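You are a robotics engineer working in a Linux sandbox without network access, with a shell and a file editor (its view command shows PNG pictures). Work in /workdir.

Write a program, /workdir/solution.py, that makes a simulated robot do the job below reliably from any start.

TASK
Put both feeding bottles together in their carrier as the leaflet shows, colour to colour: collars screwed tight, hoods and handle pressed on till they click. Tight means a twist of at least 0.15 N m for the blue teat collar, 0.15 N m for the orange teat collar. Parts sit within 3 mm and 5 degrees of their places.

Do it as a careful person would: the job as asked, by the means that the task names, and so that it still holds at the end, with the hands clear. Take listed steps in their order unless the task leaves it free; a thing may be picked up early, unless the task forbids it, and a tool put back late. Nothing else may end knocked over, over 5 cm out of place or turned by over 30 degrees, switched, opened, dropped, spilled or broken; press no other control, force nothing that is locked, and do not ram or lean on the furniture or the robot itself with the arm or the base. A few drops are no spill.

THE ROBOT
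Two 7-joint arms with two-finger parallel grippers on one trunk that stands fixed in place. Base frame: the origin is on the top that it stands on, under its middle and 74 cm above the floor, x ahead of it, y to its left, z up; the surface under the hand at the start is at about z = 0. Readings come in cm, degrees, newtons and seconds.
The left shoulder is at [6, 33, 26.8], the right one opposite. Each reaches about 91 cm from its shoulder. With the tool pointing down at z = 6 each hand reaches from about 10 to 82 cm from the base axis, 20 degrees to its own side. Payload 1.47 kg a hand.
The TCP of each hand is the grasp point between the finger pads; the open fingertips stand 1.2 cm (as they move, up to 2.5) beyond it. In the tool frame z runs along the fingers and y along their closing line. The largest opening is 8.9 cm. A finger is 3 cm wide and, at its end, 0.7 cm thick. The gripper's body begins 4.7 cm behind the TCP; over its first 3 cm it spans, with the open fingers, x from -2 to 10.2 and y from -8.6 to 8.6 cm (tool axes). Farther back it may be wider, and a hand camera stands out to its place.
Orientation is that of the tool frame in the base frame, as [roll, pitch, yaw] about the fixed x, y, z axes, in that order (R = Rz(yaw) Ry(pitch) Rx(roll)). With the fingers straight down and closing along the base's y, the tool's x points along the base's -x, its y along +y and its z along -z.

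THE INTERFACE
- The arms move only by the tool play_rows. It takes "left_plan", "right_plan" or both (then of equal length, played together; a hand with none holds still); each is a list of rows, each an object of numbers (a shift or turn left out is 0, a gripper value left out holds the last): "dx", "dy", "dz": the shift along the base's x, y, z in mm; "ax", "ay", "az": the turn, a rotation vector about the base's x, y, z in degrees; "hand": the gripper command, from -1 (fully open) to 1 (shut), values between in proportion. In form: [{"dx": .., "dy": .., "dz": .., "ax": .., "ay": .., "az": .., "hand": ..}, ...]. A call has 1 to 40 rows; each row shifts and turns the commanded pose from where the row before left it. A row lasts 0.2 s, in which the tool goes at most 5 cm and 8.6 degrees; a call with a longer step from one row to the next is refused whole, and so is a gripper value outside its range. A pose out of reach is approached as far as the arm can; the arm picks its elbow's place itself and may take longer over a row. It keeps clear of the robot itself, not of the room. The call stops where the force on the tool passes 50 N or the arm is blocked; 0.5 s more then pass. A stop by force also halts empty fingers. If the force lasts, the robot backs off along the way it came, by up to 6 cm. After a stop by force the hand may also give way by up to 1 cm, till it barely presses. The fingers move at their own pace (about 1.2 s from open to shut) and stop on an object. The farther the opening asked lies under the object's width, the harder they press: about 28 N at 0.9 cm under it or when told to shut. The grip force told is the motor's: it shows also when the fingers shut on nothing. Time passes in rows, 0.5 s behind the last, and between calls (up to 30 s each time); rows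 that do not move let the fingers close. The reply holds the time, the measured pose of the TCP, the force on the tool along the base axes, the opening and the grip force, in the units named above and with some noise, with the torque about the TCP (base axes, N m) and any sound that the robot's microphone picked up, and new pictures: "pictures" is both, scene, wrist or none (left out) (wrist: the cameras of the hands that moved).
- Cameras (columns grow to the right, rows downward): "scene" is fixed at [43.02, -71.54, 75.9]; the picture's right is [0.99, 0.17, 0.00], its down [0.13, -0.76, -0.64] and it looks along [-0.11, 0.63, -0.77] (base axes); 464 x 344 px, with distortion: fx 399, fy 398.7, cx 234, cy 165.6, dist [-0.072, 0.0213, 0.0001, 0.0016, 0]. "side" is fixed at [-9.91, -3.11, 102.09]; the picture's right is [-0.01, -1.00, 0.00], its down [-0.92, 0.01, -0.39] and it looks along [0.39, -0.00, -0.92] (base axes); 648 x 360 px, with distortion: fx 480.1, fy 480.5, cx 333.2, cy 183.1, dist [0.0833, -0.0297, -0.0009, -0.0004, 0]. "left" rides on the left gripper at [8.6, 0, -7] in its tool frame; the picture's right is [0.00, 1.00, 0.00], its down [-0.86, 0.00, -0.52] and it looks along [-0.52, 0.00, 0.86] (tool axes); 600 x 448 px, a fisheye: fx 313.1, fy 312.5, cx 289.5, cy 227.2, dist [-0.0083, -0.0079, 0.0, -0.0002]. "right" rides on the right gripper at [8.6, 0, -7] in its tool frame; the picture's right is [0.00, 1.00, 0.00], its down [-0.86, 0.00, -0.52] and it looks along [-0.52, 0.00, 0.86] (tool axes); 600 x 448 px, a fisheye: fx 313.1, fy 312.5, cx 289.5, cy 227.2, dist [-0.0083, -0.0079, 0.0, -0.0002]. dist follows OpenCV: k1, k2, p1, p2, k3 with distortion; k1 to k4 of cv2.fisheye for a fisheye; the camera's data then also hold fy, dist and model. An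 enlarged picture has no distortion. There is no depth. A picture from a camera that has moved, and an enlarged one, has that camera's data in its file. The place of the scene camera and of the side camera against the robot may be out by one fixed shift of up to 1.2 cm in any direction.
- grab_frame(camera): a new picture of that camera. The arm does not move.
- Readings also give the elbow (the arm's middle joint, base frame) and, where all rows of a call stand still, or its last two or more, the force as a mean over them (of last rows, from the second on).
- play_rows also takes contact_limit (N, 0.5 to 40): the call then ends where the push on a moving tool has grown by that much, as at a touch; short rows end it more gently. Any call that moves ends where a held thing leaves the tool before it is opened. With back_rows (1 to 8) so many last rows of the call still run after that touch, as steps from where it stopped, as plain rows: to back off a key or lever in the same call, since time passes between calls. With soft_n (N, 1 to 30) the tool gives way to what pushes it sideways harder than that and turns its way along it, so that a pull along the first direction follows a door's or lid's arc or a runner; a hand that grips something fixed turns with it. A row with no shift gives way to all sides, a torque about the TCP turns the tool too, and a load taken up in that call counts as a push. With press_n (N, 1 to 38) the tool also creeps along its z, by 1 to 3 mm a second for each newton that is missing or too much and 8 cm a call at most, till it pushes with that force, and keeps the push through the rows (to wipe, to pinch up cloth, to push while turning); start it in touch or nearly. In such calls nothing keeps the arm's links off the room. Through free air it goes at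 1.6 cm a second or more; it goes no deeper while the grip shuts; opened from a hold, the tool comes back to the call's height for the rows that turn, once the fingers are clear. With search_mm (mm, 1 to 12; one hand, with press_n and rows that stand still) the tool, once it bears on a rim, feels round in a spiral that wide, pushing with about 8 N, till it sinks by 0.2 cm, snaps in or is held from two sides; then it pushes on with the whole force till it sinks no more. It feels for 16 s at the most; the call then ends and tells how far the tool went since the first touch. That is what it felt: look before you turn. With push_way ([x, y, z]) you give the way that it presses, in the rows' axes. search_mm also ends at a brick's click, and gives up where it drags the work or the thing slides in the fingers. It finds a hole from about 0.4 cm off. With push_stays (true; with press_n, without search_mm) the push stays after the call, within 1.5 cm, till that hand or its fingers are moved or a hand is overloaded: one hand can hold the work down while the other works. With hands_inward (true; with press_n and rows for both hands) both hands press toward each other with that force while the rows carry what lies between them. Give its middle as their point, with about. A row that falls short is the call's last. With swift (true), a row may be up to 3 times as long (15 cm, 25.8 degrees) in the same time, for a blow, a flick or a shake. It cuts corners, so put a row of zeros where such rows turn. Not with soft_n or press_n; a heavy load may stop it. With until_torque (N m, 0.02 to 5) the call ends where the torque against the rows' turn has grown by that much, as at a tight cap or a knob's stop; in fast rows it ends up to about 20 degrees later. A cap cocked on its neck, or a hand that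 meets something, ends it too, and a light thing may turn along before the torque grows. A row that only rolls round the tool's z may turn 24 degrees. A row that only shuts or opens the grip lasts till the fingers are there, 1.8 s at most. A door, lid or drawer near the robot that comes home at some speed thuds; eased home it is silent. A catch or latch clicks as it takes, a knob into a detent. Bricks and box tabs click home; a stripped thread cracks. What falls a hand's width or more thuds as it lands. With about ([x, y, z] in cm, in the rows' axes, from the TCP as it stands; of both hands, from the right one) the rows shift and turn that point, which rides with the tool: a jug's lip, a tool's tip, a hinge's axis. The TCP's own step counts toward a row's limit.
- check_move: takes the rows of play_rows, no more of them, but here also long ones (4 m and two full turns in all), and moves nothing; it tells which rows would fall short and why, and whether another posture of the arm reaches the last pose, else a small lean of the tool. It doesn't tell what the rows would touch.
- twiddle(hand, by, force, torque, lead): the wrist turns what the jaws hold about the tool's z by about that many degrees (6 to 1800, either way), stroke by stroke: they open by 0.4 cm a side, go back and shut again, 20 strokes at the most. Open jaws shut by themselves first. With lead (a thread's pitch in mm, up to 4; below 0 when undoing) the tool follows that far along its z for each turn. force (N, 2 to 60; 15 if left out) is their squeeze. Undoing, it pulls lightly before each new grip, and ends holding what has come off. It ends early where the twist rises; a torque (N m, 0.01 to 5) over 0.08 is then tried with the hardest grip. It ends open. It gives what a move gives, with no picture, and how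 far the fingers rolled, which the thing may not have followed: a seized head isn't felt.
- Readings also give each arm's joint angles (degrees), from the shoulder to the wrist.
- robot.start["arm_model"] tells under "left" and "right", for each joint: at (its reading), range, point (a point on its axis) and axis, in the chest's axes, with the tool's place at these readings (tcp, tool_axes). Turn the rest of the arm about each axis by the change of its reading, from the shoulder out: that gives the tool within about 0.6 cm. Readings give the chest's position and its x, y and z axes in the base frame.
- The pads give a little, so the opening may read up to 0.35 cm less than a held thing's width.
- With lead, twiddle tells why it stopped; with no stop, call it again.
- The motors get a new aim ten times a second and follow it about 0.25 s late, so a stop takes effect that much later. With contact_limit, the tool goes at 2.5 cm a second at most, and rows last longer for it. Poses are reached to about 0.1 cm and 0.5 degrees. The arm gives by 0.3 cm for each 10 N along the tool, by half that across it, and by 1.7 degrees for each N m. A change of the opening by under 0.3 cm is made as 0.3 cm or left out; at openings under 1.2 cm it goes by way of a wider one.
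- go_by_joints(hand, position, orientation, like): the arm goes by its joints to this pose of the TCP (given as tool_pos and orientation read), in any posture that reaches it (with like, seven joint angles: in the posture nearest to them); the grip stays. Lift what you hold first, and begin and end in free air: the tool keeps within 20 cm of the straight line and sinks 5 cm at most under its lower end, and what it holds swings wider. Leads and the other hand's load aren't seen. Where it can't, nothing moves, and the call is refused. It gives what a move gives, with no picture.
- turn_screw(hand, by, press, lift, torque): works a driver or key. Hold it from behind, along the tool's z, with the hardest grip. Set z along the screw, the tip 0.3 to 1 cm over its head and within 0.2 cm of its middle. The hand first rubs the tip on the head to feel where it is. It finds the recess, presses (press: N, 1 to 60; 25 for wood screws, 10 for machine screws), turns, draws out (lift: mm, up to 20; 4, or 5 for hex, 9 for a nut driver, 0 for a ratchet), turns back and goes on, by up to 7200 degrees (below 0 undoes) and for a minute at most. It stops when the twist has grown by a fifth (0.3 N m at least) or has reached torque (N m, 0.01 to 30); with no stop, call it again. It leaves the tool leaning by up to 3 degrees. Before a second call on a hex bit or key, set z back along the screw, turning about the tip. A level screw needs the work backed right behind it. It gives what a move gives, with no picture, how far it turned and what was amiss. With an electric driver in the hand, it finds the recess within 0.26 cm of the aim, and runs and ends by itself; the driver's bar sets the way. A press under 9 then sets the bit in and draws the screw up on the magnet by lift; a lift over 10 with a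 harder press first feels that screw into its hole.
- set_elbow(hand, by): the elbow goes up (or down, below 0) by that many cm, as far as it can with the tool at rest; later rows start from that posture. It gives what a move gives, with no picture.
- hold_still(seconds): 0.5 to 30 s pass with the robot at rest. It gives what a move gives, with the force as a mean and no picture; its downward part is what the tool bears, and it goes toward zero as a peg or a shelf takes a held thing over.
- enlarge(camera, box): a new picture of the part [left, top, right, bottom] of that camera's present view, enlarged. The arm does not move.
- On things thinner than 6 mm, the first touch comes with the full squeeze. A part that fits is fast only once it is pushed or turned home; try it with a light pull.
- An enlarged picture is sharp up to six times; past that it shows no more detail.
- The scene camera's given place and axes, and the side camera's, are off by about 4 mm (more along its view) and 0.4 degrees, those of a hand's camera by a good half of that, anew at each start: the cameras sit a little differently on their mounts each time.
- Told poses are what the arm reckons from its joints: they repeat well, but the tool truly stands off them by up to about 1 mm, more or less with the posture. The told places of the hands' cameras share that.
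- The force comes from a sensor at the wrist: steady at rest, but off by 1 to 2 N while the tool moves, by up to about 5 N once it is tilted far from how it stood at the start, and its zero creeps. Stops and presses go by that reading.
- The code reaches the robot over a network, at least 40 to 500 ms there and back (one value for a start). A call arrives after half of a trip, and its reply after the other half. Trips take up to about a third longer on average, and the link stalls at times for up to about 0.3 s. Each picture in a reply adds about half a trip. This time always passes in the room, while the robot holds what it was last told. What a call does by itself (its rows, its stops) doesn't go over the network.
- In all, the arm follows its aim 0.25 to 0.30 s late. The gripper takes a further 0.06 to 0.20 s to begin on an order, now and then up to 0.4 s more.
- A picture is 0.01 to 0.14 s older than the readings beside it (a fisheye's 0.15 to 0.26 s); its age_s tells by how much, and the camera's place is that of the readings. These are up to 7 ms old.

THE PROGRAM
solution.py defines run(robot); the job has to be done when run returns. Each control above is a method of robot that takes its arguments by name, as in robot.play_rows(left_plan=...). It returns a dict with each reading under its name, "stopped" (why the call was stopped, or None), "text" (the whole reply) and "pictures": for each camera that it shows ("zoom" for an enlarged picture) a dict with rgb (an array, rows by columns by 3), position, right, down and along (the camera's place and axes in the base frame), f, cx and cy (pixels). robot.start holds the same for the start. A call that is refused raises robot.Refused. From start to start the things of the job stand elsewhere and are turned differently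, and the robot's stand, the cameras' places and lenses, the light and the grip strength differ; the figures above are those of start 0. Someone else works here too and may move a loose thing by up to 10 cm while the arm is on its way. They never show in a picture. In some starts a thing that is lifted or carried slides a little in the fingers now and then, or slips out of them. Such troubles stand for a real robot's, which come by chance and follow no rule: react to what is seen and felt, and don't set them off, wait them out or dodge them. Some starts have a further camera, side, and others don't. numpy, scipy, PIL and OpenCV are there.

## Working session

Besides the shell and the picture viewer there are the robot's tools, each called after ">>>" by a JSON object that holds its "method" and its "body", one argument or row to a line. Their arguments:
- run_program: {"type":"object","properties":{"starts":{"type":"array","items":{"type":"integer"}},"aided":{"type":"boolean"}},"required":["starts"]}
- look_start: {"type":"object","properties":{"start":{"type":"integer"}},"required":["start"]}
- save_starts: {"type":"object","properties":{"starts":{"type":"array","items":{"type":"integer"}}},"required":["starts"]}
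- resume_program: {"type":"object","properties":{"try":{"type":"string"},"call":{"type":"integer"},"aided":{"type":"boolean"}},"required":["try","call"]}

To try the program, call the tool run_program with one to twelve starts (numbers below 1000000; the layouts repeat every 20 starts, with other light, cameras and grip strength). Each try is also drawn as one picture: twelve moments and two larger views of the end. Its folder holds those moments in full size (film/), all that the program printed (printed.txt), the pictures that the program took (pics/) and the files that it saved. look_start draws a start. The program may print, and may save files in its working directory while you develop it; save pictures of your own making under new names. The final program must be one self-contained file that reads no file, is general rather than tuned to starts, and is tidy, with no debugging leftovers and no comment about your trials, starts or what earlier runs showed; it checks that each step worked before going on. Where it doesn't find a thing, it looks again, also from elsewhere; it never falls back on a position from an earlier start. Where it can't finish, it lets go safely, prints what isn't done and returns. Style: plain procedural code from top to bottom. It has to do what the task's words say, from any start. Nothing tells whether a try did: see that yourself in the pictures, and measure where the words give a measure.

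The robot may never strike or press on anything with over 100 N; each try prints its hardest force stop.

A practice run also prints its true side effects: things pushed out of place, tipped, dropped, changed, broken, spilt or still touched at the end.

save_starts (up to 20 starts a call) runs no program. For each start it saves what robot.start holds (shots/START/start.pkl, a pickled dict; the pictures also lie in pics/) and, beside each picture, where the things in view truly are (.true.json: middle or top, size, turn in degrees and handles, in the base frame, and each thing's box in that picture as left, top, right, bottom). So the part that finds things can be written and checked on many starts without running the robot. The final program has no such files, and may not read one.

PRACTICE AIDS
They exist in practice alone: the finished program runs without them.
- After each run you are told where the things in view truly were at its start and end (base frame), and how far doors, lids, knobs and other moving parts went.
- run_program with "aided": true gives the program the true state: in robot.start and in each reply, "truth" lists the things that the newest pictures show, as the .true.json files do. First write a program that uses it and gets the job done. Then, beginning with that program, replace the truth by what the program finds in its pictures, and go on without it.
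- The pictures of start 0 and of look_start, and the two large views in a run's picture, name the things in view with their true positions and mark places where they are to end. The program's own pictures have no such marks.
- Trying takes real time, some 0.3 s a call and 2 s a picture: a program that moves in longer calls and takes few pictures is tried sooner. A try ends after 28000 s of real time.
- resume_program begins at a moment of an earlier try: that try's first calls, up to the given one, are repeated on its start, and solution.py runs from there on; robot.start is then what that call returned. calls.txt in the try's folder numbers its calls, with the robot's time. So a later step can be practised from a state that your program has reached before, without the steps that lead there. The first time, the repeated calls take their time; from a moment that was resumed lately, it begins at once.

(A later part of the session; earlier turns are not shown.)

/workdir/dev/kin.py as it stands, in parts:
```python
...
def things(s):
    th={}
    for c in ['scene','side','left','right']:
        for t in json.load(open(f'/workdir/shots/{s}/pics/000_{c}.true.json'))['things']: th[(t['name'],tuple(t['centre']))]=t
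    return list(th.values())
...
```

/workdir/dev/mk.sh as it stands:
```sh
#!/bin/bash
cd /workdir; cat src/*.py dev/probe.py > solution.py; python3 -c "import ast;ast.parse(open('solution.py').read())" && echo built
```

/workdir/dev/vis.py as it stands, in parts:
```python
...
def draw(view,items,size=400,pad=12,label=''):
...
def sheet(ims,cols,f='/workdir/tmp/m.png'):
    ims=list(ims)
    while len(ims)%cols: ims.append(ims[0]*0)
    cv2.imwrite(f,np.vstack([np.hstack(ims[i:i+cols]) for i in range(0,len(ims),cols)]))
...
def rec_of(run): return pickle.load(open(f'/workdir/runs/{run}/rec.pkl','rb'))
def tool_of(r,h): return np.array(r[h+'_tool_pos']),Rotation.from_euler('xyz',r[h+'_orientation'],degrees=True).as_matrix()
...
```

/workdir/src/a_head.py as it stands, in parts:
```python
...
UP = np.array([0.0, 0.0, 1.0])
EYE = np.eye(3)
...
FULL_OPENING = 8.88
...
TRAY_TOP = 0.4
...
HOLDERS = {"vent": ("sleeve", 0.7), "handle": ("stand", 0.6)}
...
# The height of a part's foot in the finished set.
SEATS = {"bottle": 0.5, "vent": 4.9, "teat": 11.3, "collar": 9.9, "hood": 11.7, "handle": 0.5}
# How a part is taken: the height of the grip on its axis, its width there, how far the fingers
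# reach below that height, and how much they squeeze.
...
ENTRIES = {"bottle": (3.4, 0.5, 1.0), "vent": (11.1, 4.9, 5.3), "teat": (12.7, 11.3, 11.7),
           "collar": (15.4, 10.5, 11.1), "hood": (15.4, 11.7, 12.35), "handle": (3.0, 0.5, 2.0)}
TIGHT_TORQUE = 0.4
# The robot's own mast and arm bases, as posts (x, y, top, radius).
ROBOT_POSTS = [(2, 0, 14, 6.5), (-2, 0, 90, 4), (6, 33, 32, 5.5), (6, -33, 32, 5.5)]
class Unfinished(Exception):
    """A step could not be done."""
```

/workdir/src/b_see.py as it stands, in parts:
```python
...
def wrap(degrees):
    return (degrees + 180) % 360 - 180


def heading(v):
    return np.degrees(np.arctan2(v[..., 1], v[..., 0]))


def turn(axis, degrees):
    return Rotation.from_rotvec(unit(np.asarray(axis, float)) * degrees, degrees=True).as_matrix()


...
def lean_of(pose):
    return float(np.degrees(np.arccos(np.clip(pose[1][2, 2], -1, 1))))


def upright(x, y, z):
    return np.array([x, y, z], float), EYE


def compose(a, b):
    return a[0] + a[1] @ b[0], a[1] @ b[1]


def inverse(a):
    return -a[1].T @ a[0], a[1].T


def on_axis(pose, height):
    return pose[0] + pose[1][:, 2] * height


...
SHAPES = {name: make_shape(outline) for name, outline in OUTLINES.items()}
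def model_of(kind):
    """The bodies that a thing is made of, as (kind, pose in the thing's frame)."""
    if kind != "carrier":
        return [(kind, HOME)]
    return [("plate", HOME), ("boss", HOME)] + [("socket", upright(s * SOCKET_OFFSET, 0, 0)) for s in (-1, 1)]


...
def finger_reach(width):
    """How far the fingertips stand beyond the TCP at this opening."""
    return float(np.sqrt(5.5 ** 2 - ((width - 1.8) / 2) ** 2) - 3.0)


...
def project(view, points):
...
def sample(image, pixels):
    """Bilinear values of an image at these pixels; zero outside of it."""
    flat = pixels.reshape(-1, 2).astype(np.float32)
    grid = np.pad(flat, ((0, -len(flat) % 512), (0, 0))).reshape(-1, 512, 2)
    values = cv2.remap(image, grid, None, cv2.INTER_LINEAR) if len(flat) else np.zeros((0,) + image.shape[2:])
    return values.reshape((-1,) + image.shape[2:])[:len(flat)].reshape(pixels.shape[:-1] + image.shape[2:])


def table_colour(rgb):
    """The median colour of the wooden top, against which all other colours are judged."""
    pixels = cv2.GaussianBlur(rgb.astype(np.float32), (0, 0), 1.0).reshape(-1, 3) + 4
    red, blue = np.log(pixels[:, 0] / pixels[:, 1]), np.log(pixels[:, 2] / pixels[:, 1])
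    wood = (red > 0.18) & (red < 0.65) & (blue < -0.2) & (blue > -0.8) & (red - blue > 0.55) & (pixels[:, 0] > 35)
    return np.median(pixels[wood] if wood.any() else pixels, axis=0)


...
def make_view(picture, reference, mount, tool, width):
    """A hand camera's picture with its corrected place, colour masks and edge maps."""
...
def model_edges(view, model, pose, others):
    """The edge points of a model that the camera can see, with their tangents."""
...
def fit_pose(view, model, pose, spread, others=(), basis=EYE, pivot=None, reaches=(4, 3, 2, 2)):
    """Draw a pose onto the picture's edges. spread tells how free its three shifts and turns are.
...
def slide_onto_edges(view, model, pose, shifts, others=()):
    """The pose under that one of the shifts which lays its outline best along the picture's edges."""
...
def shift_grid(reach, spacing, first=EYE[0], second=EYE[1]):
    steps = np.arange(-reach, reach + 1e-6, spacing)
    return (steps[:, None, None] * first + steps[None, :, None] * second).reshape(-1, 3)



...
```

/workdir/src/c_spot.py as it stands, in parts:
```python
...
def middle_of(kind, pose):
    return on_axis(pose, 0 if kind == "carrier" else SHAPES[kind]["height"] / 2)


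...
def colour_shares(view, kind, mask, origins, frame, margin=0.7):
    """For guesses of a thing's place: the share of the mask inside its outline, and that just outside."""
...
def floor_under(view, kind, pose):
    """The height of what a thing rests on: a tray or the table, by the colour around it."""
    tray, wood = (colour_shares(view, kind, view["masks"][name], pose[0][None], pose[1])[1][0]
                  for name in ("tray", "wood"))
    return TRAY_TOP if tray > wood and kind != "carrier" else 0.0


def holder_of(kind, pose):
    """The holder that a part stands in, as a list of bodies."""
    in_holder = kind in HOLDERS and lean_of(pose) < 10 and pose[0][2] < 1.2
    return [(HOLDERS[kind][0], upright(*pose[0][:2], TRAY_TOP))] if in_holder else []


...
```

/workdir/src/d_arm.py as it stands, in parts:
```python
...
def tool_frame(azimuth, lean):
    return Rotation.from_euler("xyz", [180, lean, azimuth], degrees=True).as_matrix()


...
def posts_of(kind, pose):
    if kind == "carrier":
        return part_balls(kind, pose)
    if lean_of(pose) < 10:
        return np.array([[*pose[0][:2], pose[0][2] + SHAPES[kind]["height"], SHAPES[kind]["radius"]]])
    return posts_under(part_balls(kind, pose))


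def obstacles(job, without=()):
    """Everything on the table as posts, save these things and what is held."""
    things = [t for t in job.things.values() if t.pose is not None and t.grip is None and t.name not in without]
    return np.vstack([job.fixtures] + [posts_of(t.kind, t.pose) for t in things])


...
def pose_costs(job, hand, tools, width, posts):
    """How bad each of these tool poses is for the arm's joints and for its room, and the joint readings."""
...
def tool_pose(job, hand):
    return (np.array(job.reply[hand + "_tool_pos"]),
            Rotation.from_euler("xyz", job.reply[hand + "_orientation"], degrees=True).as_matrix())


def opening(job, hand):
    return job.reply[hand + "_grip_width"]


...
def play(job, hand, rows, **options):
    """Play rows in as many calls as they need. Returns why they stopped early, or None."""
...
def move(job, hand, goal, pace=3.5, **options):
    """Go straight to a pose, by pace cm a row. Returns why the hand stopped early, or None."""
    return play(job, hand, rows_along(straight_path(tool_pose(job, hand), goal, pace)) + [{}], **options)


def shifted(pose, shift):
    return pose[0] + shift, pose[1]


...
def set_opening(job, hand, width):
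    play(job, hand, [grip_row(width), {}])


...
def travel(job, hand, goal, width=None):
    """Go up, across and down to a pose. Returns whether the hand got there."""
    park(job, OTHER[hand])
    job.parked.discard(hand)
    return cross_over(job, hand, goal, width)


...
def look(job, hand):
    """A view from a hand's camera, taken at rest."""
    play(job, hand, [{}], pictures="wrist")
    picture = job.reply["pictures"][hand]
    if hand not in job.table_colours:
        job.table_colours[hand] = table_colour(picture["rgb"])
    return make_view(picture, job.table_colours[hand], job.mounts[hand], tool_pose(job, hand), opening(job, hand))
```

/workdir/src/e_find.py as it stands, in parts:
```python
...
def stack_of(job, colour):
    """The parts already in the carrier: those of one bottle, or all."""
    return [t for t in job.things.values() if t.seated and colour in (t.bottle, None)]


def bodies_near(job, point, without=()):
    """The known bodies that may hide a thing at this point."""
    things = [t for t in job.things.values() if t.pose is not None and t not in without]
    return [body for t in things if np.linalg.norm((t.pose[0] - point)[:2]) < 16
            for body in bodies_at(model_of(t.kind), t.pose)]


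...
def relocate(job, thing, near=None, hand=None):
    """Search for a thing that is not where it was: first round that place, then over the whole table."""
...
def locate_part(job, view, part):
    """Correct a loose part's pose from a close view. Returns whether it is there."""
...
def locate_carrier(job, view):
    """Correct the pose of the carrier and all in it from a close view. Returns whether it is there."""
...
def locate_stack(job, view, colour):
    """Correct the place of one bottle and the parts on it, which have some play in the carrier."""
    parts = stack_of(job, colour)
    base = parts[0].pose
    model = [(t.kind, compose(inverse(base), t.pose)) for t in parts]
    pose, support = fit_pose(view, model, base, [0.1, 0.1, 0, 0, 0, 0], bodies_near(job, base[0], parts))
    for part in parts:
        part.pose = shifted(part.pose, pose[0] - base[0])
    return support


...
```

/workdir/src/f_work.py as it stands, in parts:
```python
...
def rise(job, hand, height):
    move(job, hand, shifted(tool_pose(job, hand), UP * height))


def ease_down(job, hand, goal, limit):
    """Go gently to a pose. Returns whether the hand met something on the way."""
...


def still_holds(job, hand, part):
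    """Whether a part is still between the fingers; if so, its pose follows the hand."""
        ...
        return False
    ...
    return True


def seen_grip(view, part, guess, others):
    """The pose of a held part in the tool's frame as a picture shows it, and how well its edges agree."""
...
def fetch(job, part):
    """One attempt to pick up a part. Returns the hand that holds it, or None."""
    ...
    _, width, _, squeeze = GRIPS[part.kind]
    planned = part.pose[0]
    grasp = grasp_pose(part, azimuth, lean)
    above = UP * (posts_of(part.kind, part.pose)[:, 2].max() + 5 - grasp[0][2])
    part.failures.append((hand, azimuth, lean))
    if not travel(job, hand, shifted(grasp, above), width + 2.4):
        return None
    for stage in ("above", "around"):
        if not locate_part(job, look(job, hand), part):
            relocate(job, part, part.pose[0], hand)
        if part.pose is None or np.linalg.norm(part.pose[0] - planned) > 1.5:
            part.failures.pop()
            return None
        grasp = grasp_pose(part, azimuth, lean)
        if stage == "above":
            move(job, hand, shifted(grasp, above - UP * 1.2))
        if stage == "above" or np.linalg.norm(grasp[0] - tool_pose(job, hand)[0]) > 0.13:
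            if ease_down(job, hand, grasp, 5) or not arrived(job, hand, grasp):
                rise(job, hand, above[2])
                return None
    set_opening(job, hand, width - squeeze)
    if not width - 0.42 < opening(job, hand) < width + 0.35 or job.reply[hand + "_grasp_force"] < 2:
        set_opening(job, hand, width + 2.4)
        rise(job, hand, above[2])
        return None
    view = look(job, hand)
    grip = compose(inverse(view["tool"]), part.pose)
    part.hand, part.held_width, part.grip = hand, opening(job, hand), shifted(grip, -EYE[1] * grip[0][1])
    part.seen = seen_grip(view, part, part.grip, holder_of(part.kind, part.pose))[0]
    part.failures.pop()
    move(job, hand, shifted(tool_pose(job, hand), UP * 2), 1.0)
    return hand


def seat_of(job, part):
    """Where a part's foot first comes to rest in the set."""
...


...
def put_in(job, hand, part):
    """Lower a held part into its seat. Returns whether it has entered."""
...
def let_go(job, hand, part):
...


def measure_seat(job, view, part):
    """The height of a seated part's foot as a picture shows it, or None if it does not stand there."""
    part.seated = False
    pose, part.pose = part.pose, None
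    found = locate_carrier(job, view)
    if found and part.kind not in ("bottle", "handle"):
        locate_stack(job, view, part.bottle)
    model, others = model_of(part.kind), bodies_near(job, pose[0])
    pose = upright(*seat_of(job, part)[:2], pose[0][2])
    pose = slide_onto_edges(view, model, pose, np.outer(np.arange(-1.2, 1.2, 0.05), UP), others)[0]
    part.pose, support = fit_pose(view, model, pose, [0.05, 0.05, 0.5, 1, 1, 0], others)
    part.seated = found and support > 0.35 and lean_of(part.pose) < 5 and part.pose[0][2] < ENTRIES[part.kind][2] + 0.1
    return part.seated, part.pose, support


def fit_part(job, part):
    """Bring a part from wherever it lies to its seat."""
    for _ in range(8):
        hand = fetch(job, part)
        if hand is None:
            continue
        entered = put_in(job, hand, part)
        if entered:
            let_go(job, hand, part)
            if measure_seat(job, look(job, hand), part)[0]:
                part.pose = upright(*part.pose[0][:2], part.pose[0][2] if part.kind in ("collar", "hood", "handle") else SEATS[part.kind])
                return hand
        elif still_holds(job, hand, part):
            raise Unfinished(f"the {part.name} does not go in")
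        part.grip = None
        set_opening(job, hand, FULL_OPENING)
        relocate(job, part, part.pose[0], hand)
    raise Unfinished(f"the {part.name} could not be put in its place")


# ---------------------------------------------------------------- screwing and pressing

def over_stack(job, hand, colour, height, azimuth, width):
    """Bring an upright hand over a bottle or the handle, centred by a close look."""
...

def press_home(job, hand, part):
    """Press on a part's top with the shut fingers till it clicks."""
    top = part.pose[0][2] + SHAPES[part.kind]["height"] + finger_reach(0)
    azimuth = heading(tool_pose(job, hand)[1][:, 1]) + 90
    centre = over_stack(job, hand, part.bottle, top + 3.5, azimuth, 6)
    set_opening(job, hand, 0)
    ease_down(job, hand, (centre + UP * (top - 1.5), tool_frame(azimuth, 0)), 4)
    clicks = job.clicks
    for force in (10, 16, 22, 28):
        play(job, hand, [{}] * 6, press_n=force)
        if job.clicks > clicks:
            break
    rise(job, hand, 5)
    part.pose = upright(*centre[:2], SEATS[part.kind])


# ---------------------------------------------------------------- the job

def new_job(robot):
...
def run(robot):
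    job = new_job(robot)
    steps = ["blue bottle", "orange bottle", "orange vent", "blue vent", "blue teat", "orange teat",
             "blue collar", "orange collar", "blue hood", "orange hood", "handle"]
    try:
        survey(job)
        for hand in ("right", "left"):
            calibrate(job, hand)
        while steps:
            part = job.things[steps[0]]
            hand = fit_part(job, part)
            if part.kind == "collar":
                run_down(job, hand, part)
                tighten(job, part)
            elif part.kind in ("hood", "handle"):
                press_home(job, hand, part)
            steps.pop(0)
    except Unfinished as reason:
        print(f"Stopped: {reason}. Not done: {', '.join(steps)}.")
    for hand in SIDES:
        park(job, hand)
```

```bash
cd /workdir; cat > dev/fits.py <<'EOF'
from vis import *
import copy
_NAMES = {'bottle': 'feeding bottle', 'vent': 'vent tube', 'teat': 'teat', 'collar': 'teat collar', 'hood': 'bottle hood', 'handle': 'carrier handle', 'carrier': 'bottle carrier'}
def truth_of(truth,t,pose=None):
    pose=pose or t.pose
    mid=on_axis(pose,1.7 if t.kind=='carrier' else SHAPES[t.kind]['height']/2)
    c=[x for x in truth if x['name'] in (_NAMES[t.kind],t.colour+' '+_NAMES[t.kind])]
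    if not c: return None,None
    x=min(c,key=lambda x:np.linalg.norm(mid-x['centre'])); return mid-x['centre'],x
def cases(runs,names):
    for run in runs:
        R=rec_of(run)
        for c in pickle.load(open(f'/workdir/runs/{run}/fits.pkl','rb')):
            if c['f'] not in names: continue
            r=R[c['n']][2]; h=c['hand']; p=r['pictures'][h]
            v=make_view(p,c['ref'],c['mount'],tool_of(r,h),r[h+'_grip_width']); v.update(p=p,hand=h,n=c['n'],truth=r.get('truth'),run=run)
            job=new_job(SimpleNamespace(start=R[0][2])); fresh=job.things
            job.things=c['things']; job.blue_end=c['blue_end']; job.reply=r
            for k,t in job.things.items():
                for a,b in vars(fresh[k]).items():
                    if not hasattr(t,a): setattr(t,a,b)
            yield c,job,v
R18=[f'018_start{s}' for s in (0,2,3,4,5,6)]
EOF
cat > tmp/f1.py <<'EOF'
import sys; sys.path.insert(0,'/workdir/dev')
from fits import *
from collections import defaultdict
E=defaultdict(list)
for c,job,v in cases(R18,['measure_grip']):
    t=job.things[c['arg'][0]]
    prior=compose(v['tool'],t.grip); seen,sup=seen_grip(v,t,t.grip,[]); a=compose(v['tool'],seen)
    e0,x=truth_of(v['truth'],t,prior); e1,_=truth_of(v['truth'],t,a)
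    if x is None: continue
    E[t.kind].append([*e0,*e1,sup,lean_of(a),x['tilt']])
    if t.kind in('vent','handle') or abs(e1).max()>.2: print(v['run'],v['n'],t.kind,'prior',e0,'abs',e1,'sup %.2f tilt %.1f/%s'%(sup,lean_of(a),x['tilt']))
for k,e in E.items():
    e=np.array(e); print(k,len(e),'prior rms',np.sqrt((e[:,:3]**2).mean(0)),'abs rms',np.sqrt((e[:,3:6]**2).mean(0)),'sup min %.2f med %.2f'%(e[:,6].min(),np.median(e[:,6])),'tilt max %.1f'%e[:,7].max())
EOF
python3 tmp/f1.py
```

```text
018_start0 65 vent prior [ 0.07 -0.03  0.04] abs [ 0.04 -0.02  0.03] sup 0.90 tilt 0.2/0
018_start0 81 vent prior [0.04 0.03 0.  ] abs [ 0.09  0.01 -0.  ] sup 0.93 tilt 0.6/0
018_start0 96 teat prior [0.03 0.02 0.01] abs [ 0.06 -0.19 -0.29] sup 0.66 tilt 2.1/0
018_start0 113 teat prior [ 0.01 -0.07 -0.04] abs [-0.23 -0.03 -0.35] sup 0.83 tilt 2.5/0
018_start0 295 handle prior [-0.05 -0.32 -0.41] abs [ 0.05 -0.01 -0.07] sup 0.86 tilt 0.1/0
018_start2 65 vent prior [ 0.03 -0.05 -0.  ] abs [-0.02 -0.01  0.01] sup 0.93 tilt 0.3/0
018_start2 81 vent prior [ 0.02 -0.18  0.03] abs [ 0.05 -0.05  0.05] sup 0.96 tilt 0.4/0
018_start2 83 vent prior [ 0.01 -0.39 -0.3 ] abs [-0.07 -0.22 -0.26] sup 0.82 tilt 1.3/1
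018_start2 99 teat prior [0.06 0.01 0.06] abs [-0.12 -0.26 -0.31] sup 0.74 tilt 2.2/0
018_start2 116 teat prior [ 0.06  0.04 -0.04] abs [-0.23  0.1  -0.44] sup 0.77 tilt 1.9/0
018_start2 278 hood prior [-0.04  0.02 -0.01] abs [-0.29 -0.1  -0.27] sup 0.78 tilt 3.0/0
018_start2 302 handle prior [-0.06 -0.41 -0.35] abs [-0.   -0.05  0.  ] sup 0.79 tilt 0.2/0
018_start3 67 vent prior [ 0.07 -0.05  0.  ] abs [ 0.05 -0.04  0.01] sup 0.96 tilt 0.3/0
018_start3 83 vent prior [0.08 0.   0.02] abs [-0.06  0.04  0.02] sup 0.88 tilt 1.7/2
018_start3 98 teat prior [0.   0.04 0.01] abs [-0.09 -0.22 -0.43] sup 0.82 tilt 4.0/0
018_start3 115 teat prior [ 0.07  0.04 -0.05] abs [-0.14  0.07 -0.34] sup 0.89 tilt 3.9/0
018_start3 249 hood prior [-0.03 -0.11  0.02] abs [-0.1  -0.28 -0.37] sup 0.85 tilt 0.6/0
018_start3 273 hood prior [ 0.   -0.07  0.07] abs [-0.21  0.05 -0.37] sup 0.80 tilt 0.9/0
018_start3 296 handle prior [-0.05  0.    0.05] abs [ 0.07 -0.07  0.07] sup 0.85 tilt 0.1/0
018_start4 66 vent prior [0.01 0.03 0.04] abs [ 0.04 -0.01  0.02] sup 0.86 tilt 0.8/0
018_start4 83 vent prior [0.02 0.04 0.06] abs [0.06 0.02 0.02] sup 0.93 tilt 0.3/0
018_start4 98 teat prior [0.08 0.06 0.01] abs [-0.27 -0.17 -0.33] sup 0.82 tilt 5.4/0
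018_start4 115 teat prior [ 0.08 -0.02  0.01] abs [-0.39 -0.01 -0.36] sup 0.84 tilt 5.5/0
018_start4 301 handle prior [-0.29 -0.12 -0.4 ] abs [ 0.02 -0.    0.04] sup 0.75 tilt 0.2/0
018_start5 34 bottle prior [-0.13 -0.18  0.23] abs [-0.19 -0.2   0.23] sup 0.68 tilt 0.5/0
018_start5 65 vent prior [ 0.04 -0.09  0.01] abs [ 0.04 -0.06  0.03] sup 0.92 tilt 0.3/1
018_start5 81 vent prior [ 0.02 -0.11 -0.04] abs [-0.02 -0.11 -0.01] sup 0.90 tilt 0.8/0
018_start5 97 teat prior [ 0.03 -0.04  0.  ] abs [-0.15 -0.25 -0.4 ] sup 0.72 tilt 2.1/0
018_start5 114 teat prior [ 0.01 -0.   -0.03] abs [-0.23 -0.01 -0.4 ] sup 0.77 tilt 2.2/0
018_start5 251 hood prior [-0.02 -0.15  0.05] abs [-0.16 -0.31 -0.25] sup 0.80 tilt 2.8/0
018_start5 277 hood prior [-0.09 -0.01 -0.14] abs [-0.23 -0.05 -0.25] sup 0.82 tilt 1.6/2
018_start5 300 handle prior [-0.1  -0.26 -0.38] abs [ 0.07 -0.06  0.04] sup 0.90 tilt 0.2/0
018_start6 70 vent prior [ 0.22  0.04 -0.1 ] abs [ 0.2  -0.   -0.08] sup 0.87 tilt 1.6/2
018_start6 86 vent prior [ 0.05 -0.07  0.03] abs [ 0.04 -0.15 -0.03] sup 0.93 tilt 0.8/0
018_start6 101 teat prior [-0.04 -0.21 -0.03] abs [-0.02 -0.34 -0.33] sup 0.88 tilt 3.6/0
018_start6 118 teat prior [ 0.2  -0.07 -0.  ] abs [-0.01  0.06 -0.3 ] sup 0.84 tilt 3.0/1
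bottle 12 prior rms [0.07 0.09 0.07] abs rms [0.09 0.08 0.08] sup min 0.68 med 0.84 tilt max 1.2
vent 13 prior rms [0.07 0.13 0.09] abs rms [0.07 0.09 0.08] sup min 0.82 med 0.92 tilt max 1.7
teat 12 prior rms [0.07 0.07 0.03] abs rms [0.19 0.18 0.36] sup min 0.66 med 0.82 tilt max 5.5
collar 12 prior rms [0.07 0.06 0.03] abs rms [0.07 0.06 0.06] sup min 0.77 med 0.88 tilt max 1.5
hood 12 prior rms [0.04 0.08 0.14] abs rms [0.15 0.14 0.21] sup min 0.71 med 0.79 tilt max 4.0
handle 5 prior rms [0.14 0.27 0.35] abs rms [0.05 0.05 0.05] sup min 0.75 med 0.85 tilt max 0.2
```

```bash
cd /workdir; cat > tmp/f2.py <<'EOF'
import sys; sys.path.insert(0,'/workdir/dev')
from fits import *
rows=[]
for c,job,v in cases(R18,['locate_carrier']):
    car=job.things['carrier']; e0,x=truth_of(v['truth'],car)
    parts=stack_of(job,None)
    model = model_of("carrier") + [(t.kind, compose(inverse(car.pose), t.pose)) for t in parts]
    others = bodies_near(job, car.pose[0], parts + [car])
    pose = slide_onto_edges(v, model, car.pose, shift_grid(1.2, 0.08), others)[0]
    pose, sup = fit_pose(v, model, pose, [0.5, 0.5, 0, 0, 0, 4], others, reaches=(6, 4, 3, 2, 2))
    e1,_=truth_of(v['truth'],car,pose); n=len(model_edges(v,model,pose,others)[0])
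    if x is None: continue
    dy=wrap(2*(heading(pose[1][:,0])-x['yaw']))/2
    tl=v['tool']; az=heading(tl[1][:,1])+90
    rel=abs(wrap(2*(az-x['yaw']))/2)
    rows.append([*e0[:2],*e1[:2],dy,sup,n,rel,len(parts)])
    if np.hypot(*e1[:2])>0.2 or sup<0.6: print(v['run'],v['n'],v['hand'],'prior',e0[:2],'fit',e1[:2],'dyaw %.1f sup %.2f n %d'%(dy,sup,n),'rel az %.0f'%rel,'lean %.0f z %.0f'%(180-lean_of(tl),tl[0][2]),len(parts),'true',x['centre'][:2])
r=np.array(rows); print(len(r),'rms',np.sqrt((r[:,:5]**2).mean(0)),'sup',np.percentile(r[:,5],[0,10,50]))
for lo,hi in((0,30),(30,60),(60,91)):
    m=(r[:,7]>=lo)&(r[:,7]<hi); print(lo,m.sum(),np.sqrt((r[m,2:5]**2).mean(0)))
EOF
python3 tmp/f2.py
```

```text
018_start0 135 right prior [0.07 0.05] fit [0.08 0.11] dyaw -0.9 sup 0.52 n 1167 rel az 84 lean 15 z 19 6 true [27.1, -0.2]
018_start2 132 right prior [-0.09  0.03] fit [-0.12  0.03] dyaw -0.2 sup 0.55 n 1099 rel az 88 lean 15 z 21 6 true [38.7, -2.6]
018_start2 138 right prior [-0.12  0.03] fit [-0.02 -0.08] dyaw 0.5 sup 0.53 n 1191 rel az 88 lean 16 z 18 6 true [38.7, -2.6]
018_start4 121 right prior [ 0.06 -0.05] fit [ 0.09 -0.  ] dyaw -0.9 sup 0.55 n 990 rel az 55 lean 15 z 21 5 true [24.5, 5.6]
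018_start6 101 left prior [-0.02 -0.18] fit [-0.   -0.21] dyaw -0.2 sup 0.75 n 931 rel az 68 lean 0 z 18 4 true [31.8, 2.5]
018_start6 118 right prior [ 0.04 -0.19] fit [ 0.21 -0.01] dyaw 0.5 sup 0.71 n 516 rel az 2 lean 0 z 18 5 true [31.8, 2.5]
018_start6 139 right prior [0.11 0.12] fit [0.1  0.09] dyaw 0.4 sup 0.60 n 1282 rel az 89 lean 25 z 18 6 true [31.9, 2.6]
018_start6 192 left prior [ 0.08 -0.13] fit [ 0.17 -0.07] dyaw -0.2 sup 0.56 n 806 rel az 21 lean 25 z 21 7 true [31.9, 2.6]
018_start6 198 left prior [-0.03 -0.17] fit [0.26 0.17] dyaw 2.2 sup 0.49 n 921 rel az 23 lean 25 z 18 7 true [32.1, 2.7]
177 rms [0.07 0.07 0.08 0.07 0.49] sup [0.49 0.65 0.75]
0 33 [0.11 0.05 0.59]
30 26 [0.07 0.04 0.54]
60 118 [0.07 0.07 0.44]
```

```bash
cd /workdir; cat > tmp/f3.py <<'EOF'
import sys; sys.path.insert(0,'/workdir/dev')
from fits import *
ims=[]
want={('018_start0',135),('018_start6',198),('018_start6',192)}
for c,job,v in cases(['018_start0','018_start6'],['locate_carrier']):
    if (v['run'],v['n']) not in want: continue
    car=job.things['carrier']; parts=stack_of(job,None)
    model = model_of("carrier") + [(t.kind, compose(inverse(car.pose), t.pose)) for t in parts]
    others = bodies_near(job, car.pose[0], parts + [car])
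    e,x=truth_of(v['truth'],car); tp=(np.r_[x['centre'][:2],0],turn(UP,x['yaw']))
    if tp[1][:,0]@car.pose[1][:,0]<0: tp=(tp[0],turn(UP,180)@tp[1])
    ims.append(draw(v,[(model,tp,others)],520,label=f"{v['run']} {v['n']} truth"))
sheet(ims,3)
EOF
python3 tmp/f3.py
```

```text
(no output)
```

View /workdir/tmp/m.png

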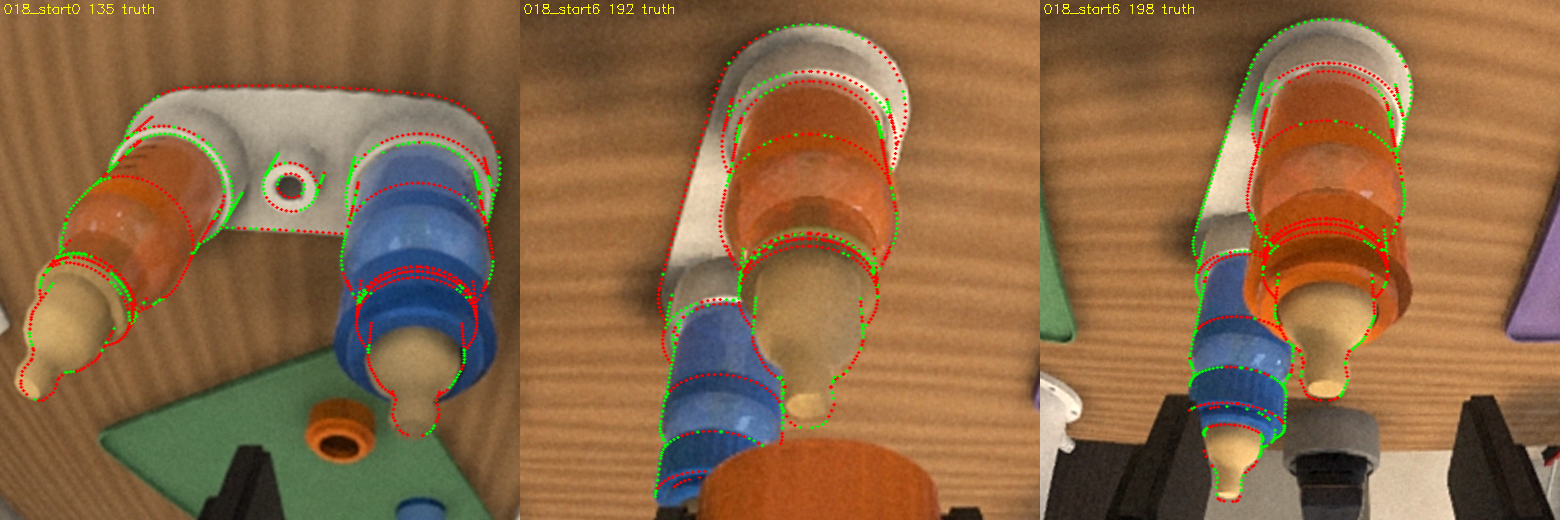

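```bash
cd /workdir; for s in 0 2 3 4 5; do echo "== $s"; awk '/>> press_home/{p=1} />> fetch|^real/{p=0} p' runs/018_start$s/log.txt | grep -E "press_home|contact_limit|press_n" | sed -E "s/.*(press_home\(.*\)).*/\1/; s/ +#([0-9]+) t[0-9]+ . n[0-9]+ \{'([a-z_]+)': ([0-9]+)\} p\[[^,]*, [^,]*, ([0-9.]+)\].* F\[[^,]*, [^,]*, ([-0-9.]+)\].*\] (STOP)?[^{]*(\{.*)?/\2 \3 z\4 F\5 \7/" | sed "s/{'heard': //" | tr '\n' ';' | cut -c1-900; echo; done; python3 -c "
import sys; sys.path.insert(0,'dev')
from vis import *
print(finger_reach(0))"
```

```text
== 0
press_home(left blue hood);contact_limit 4 z18.97 F1.0 'snap'};press_n 10 z18.97 F9.4 ;press_n 16 z18.96 F15.0 ;press_n 22 z18.98 F21.4 ;press_n 28 z18.98 F26.7 ;press_home(right orange hood);contact_limit 4 z18.97 F1.0 ;press_n 10 z18.9 F8.7 ;press_n 16 z18.85 F14.8 'snap'};press_home(right handle);contact_limit 4 z22.13 F0.5 ;press_n 10 z22.11 F9.3 ;press_n 16 z22.02 F14.5 'snap'};

== 2
press_home(left blue hood);contact_limit 4 z19.09 F1.1 ;press_n 10 z19.03 F8.8 ;press_n 16 z18.97 F14.6 'snap'};press_home(right orange hood);contact_limit 4 z19.0 F0.8 ;press_n 10 z18.95 F8.6 ;press_n 16 z18.85 F14.6 'snap'};press_home(right handle);contact_limit 4 z22.18 F1.2 ;press_n 10 z22.14 F8.4 ;press_n 16 z22.12 F14.7 ;press_n 22 z22.05 F21.0 'snap'};

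== 3
press_home(left blue hood);contact_limit 4 z19.01 F0.9 {'stops so far': 3};press_n 10 z18.97 F8.8 {'stops so far': 3};press_n 16 z18.86 F14.6 'snap', 'stops so far': 3};press_home(right orange hood);contact_limit 4 z18.99 F0.7 {'stops so far': 3};press_n 10 z18.93 F8.3 {'stops so far': 3};press_n 16 z18.88 F15.0 'snap', 'stops so far': 3};press_home(right handle);contact_limit 4 z22.17 F0.0 {'stops so far': 3};press_n 10 z22.17 F8.4 {'stops so far': 3};press_n 16 z22.08 F14.4 'snap', 'stops so far': 3};

== 4
press_home(left blue hood);contact_limit 4 z19.0 F0.7 'snap'};press_n 10 z18.98 F9.6 ;press_n 16 z18.98 F15.3 ;press_n 22 z18.99 F20.8 ;press_n 28 z19.02 F27.4 ;press_home(right orange hood);contact_limit 4 z18.99 F1.1 'snap'};press_n 10 z18.98 F8.9 ;press_n 16 z18.97 F14.8 ;press_n 22 z18.98 F21.2 ;press_n 28 z18.98 F27.0 ;press_home(right handle);contact_limit 4 z22.19 F0.7 ;press_n 10 z22.17 F8.8 ;press_n 16 z22.06 F14.9 'snap'};

== 5
press_home(left blue hood);contact_limit 4 z18.99 F1.0 ;press_n 10 z18.93 F8.4 ;press_n 16 z18.84 F15.1 'snap'};press_home(right orange hood);contact_limit 4 z19.0 F1.2 ;press_n 10 z18.97 F8.5 ;press_n 16 z18.9 F14.7 'snap'};press_home(right handle);contact_limit 4 z22.19 F0.9 ;press_n 10 z22.2 F8.6 ;press_n 16 z22.17 F15.0 ;press_n 22 z22.09 F20.9 'snap'};

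2.4258639865002145
```

```bash
cd /workdir; python3 - <<'EOF'
import re
def sub(f,a,b):
    s=open(f).read(); assert s.count(a)==1,(f,a,s.count(a)); open(f,'w').write(s.replace(a,b))
A,B,C,D,E,F=['src/'+n for n in 'a_head.py b_see.py c_spot.py d_arm.py e_find.py f_work.py'.split()]
sub(A,'"hood": 11.7, "handle": 0.5}\n# How','"hood": 11.7, "handle": 1.4}\n# How')
sub(A,'"handle": (3.0, 0.5, 2.0)}','"handle": (3.0, 1.5, 2.0)}')
sub(A,'TIGHT_TORQUE = 0.4\n','# Parts that change their shape in the grip.\nSOFT = ("teat", "hood")\nTIGHT_TORQUE = 0.4\n')
sub(B,'''reshape(-1, 3)



def fit_mount''','''reshape(-1, 3)


def fit_mount''')
sub(C,'''    tray, wood = (colour_shares(view, kind, view["masks"][name], pose[0][None], pose[1])[1][0]
                  for name in ("tray", "wood"))
    return TRAY_TOP if tray > wood and kind != "carrier" else 0.0
''','''    if kind == "carrier":
        return 0.0
    ground = (middle_of(kind, pose) * (1, 1, 0) + shift_grid(SHAPES[kind]["radius"] + 1, 0.4)) + UP * TRAY_TOP
    tray, wood = (sample(view["masks"][name], project(view, ground)).sum() for name in ("tray", "wood"))
    return TRAY_TOP if tray > wood or (kind in HOLDERS and lean_of(pose) < 10) else 0.0
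''')
sub(E,'''    for part in parts:
        part.pose = shifted(part.pose, pose[0] - base[0])
    return support
''','''    if support > 0.5 and np.linalg.norm(pose[0] - base[0]) < 0.3:
        for part in parts:
            part.pose = shifted(part.pose, pose[0] - base[0])
    return support


def face_carrier(job, hand, point):
    """A view of this point of the carrier from one of its long sides."""
    sides = [job.things["carrier"].pose[1][:, 1] * side for side in (-1, 1)]
    tools = [(point * (1, 1, 0) + 6 * side + 25 * UP, tool_frame(heading(side), 15)) for side in sides]
    travel(job, hand, tools[pose_costs(job, hand, tools, opening(job, hand), obstacles(job))[0].argmin()])
    return look(job, hand)
''')
sub(F,'''        if not locate_part(job, look(job, hand), part):
            relocate''','''        if not locate_part(job, look(job, hand), part) and stage == "above":
            relocate''')
sub(F,'''    view = look(job, hand)
    grip = compose(inverse(view["tool"]), part.pose)
    part.hand, part.held_width, part.grip = hand, opening(job, hand), shifted(grip, -EYE[1] * grip[0][1])
    part.seen = seen_grip(view, part, part.grip, holder_of(part.kind, part.pose))[0]
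''','''    grip = compose(inverse(tool_pose(job, hand)), part.pose)
    part.hand, part.held_width, part.grip = hand, opening(job, hand), shifted(grip, -EYE[1] * grip[0][1])
    part.seen = seen_grip(look(job, hand), part, part.grip, [])[0] if part.kind in SOFT else part.grip
''')
s=open(F).read()
a=s.index('def measure_seat'); b=s.index('# ---------------------------------------------------------------- screwing')
s=s[:a]+'''def measure_seat(job, view, part):
    """Whether a picture shows a part standing in its seat, to which its pose is then corrected."""
    if not locate_carrier(job, view):
        return False, 0
    if part.kind not in ("bottle", "handle"):
        locate_stack(job, view, part.bottle)
    model, others = model_of(part.kind), bodies_near(job, part.pose[0], [part])
    pose = upright(*seat_of(job, part)[:2], part.pose[0][2])
    pose = slide_onto_edges(view, model, pose, np.outer(np.arange(-1.2, 1.2, 0.05), UP), others)[0]
    pose, support = fit_pose(view, model, pose, [0.05, 0.05, 0.5, 1, 1, 0], others)
    if support > 0.45 and lean_of(pose) < 5 and pose[0][2] < ENTRIES[part.kind][2] + 0.1:
        part.pose = upright(*pose[0][:2], pose[0][2] if part.kind in ("collar", "hood", "handle") else SEATS[part.kind])
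        part.seated = True
    return part.seated, pose, support


def fit_part(job, part):
    """Bring a part from wherever it lies to its seat."""
    for _ in range(8):
        hand = fetch(job, part)
        if hand is None:
            continue
        entered = put_in(job, hand, part)
        if entered:
            let_go(job, hand, part)
            if measure_seat(job, look(job, hand), part)[0] or measure_seat(job, face_carrier(job, hand, part.pose[0]), part)[0]:
                return hand
        elif still_holds(job, hand, part):
            raise Unfinished(f"the {part.name} does not go in")
        part.grip = None
        set_opening(job, hand, FULL_OPENING)
        relocate(job, part, part.pose[0], hand)
    raise Unfinished(f"the {part.name} could not be put in its place")


'''+s[b:]
a=s.index('def press_home'); b=s.index('# ---------------------------------------------------------------- the job')
s=s[:a]+'''def press_home(job, hand, part, clicks):
    """Press on a part's top with the shut fingers till one more than so many clicks has been heard."""
    top = SEATS[part.kind] + SHAPES[part.kind]["height"] + finger_reach(0)
    azimuth = heading(tool_pose(job, hand)[1][:, 1]) + 90
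    for _ in range(3):
        centre = over_stack(job, hand, part.bottle, top + 3.5, azimuth, 6)
        set_opening(job, hand, 0)
        if not ease_down(job, hand, (centre + UP * (top + 0.6), tool_frame(azimuth, 0)), 4):
            move(job, hand, (centre + UP * (top - 0.5), tool_frame(azimuth, 0)), 0.12, contact_limit=3)
        for force in (10, 16, 22, 28):
            play(job, hand, [{}] * 6, press_n=force)
            if job.clicks > clicks:
                break
        height = tool_pose(job, hand)[0][2]
        rise(job, hand, 5)
        if job.clicks > clicks and height < top + 0.35:
            part.pose = upright(*centre[:2], SEATS[part.kind])
            return
    raise Unfinished(f"the {part.name} does not click home")


'''+s[b:]
s=s.replace('''            hand = fit_part(job, part)
''','''            clicks = job.clicks
            hand = fit_part(job, part)
''').replace('press_home(job, hand, part)\n','press_home(job, hand, part, clicks)\n')
open(F,'w').write(s)
EOF
cat > tmp/f4.py <<'EOF'
import sys; sys.path.insert(0,'/workdir/dev')
from fits import *
from collections import defaultdict
E=defaultdict(list)
for c,job,v in cases(R18,['measure_seat']):
    t=job.things[c['arg'][0]]
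    r=measure_seat(job,v,t)
    e,x=truth_of(v['truth'],t,r[1] if len(r)>2 else None)
    E[t.kind].append([*e,r[-1],lean_of(r[1]) if len(r)>2 else 0])
    if not r[0] or abs(e).max()>.2 or r[-1]<0.6: print(v['run'],v['n'],t.kind,r[0],e,'sup %.2f'%r[-1])
for k,e in E.items():
    e=np.array(e); print(k,len(e),'rms',np.sqrt((e[:,:3]**2).mean(0)),'sup min %.2f med %.2f'%(e[:,3].min(),np.median(e[:,3])),'tilt max %.1f'%e[:,4].max())
EOF
python3 tmp/f4.py
```

```text
bottle 12 rms [0.07 0.06 0.08] sup min 0.65 med 0.85 tilt max 0.9
vent 12 rms [0.07 0.06 0.04] sup min 0.68 med 0.78 tilt max 0.8
teat 12 rms [0.07 0.06 0.09] sup min 0.69 med 0.82 tilt max 0.9
collar 12 rms [0.07 0.04 0.04] sup min 0.79 med 0.89 tilt max 1.0
hood 10 rms [0.08 0.07 0.09] sup min 0.80 med 0.88 tilt max 1.2
handle 5 rms [0.04 0.02 0.08] sup min 0.78 med 0.84 tilt max 0.3
```

```bash
cd /workdir; dev/mk.sh; cp solution.py old/sol019.py
```

```text
built
```

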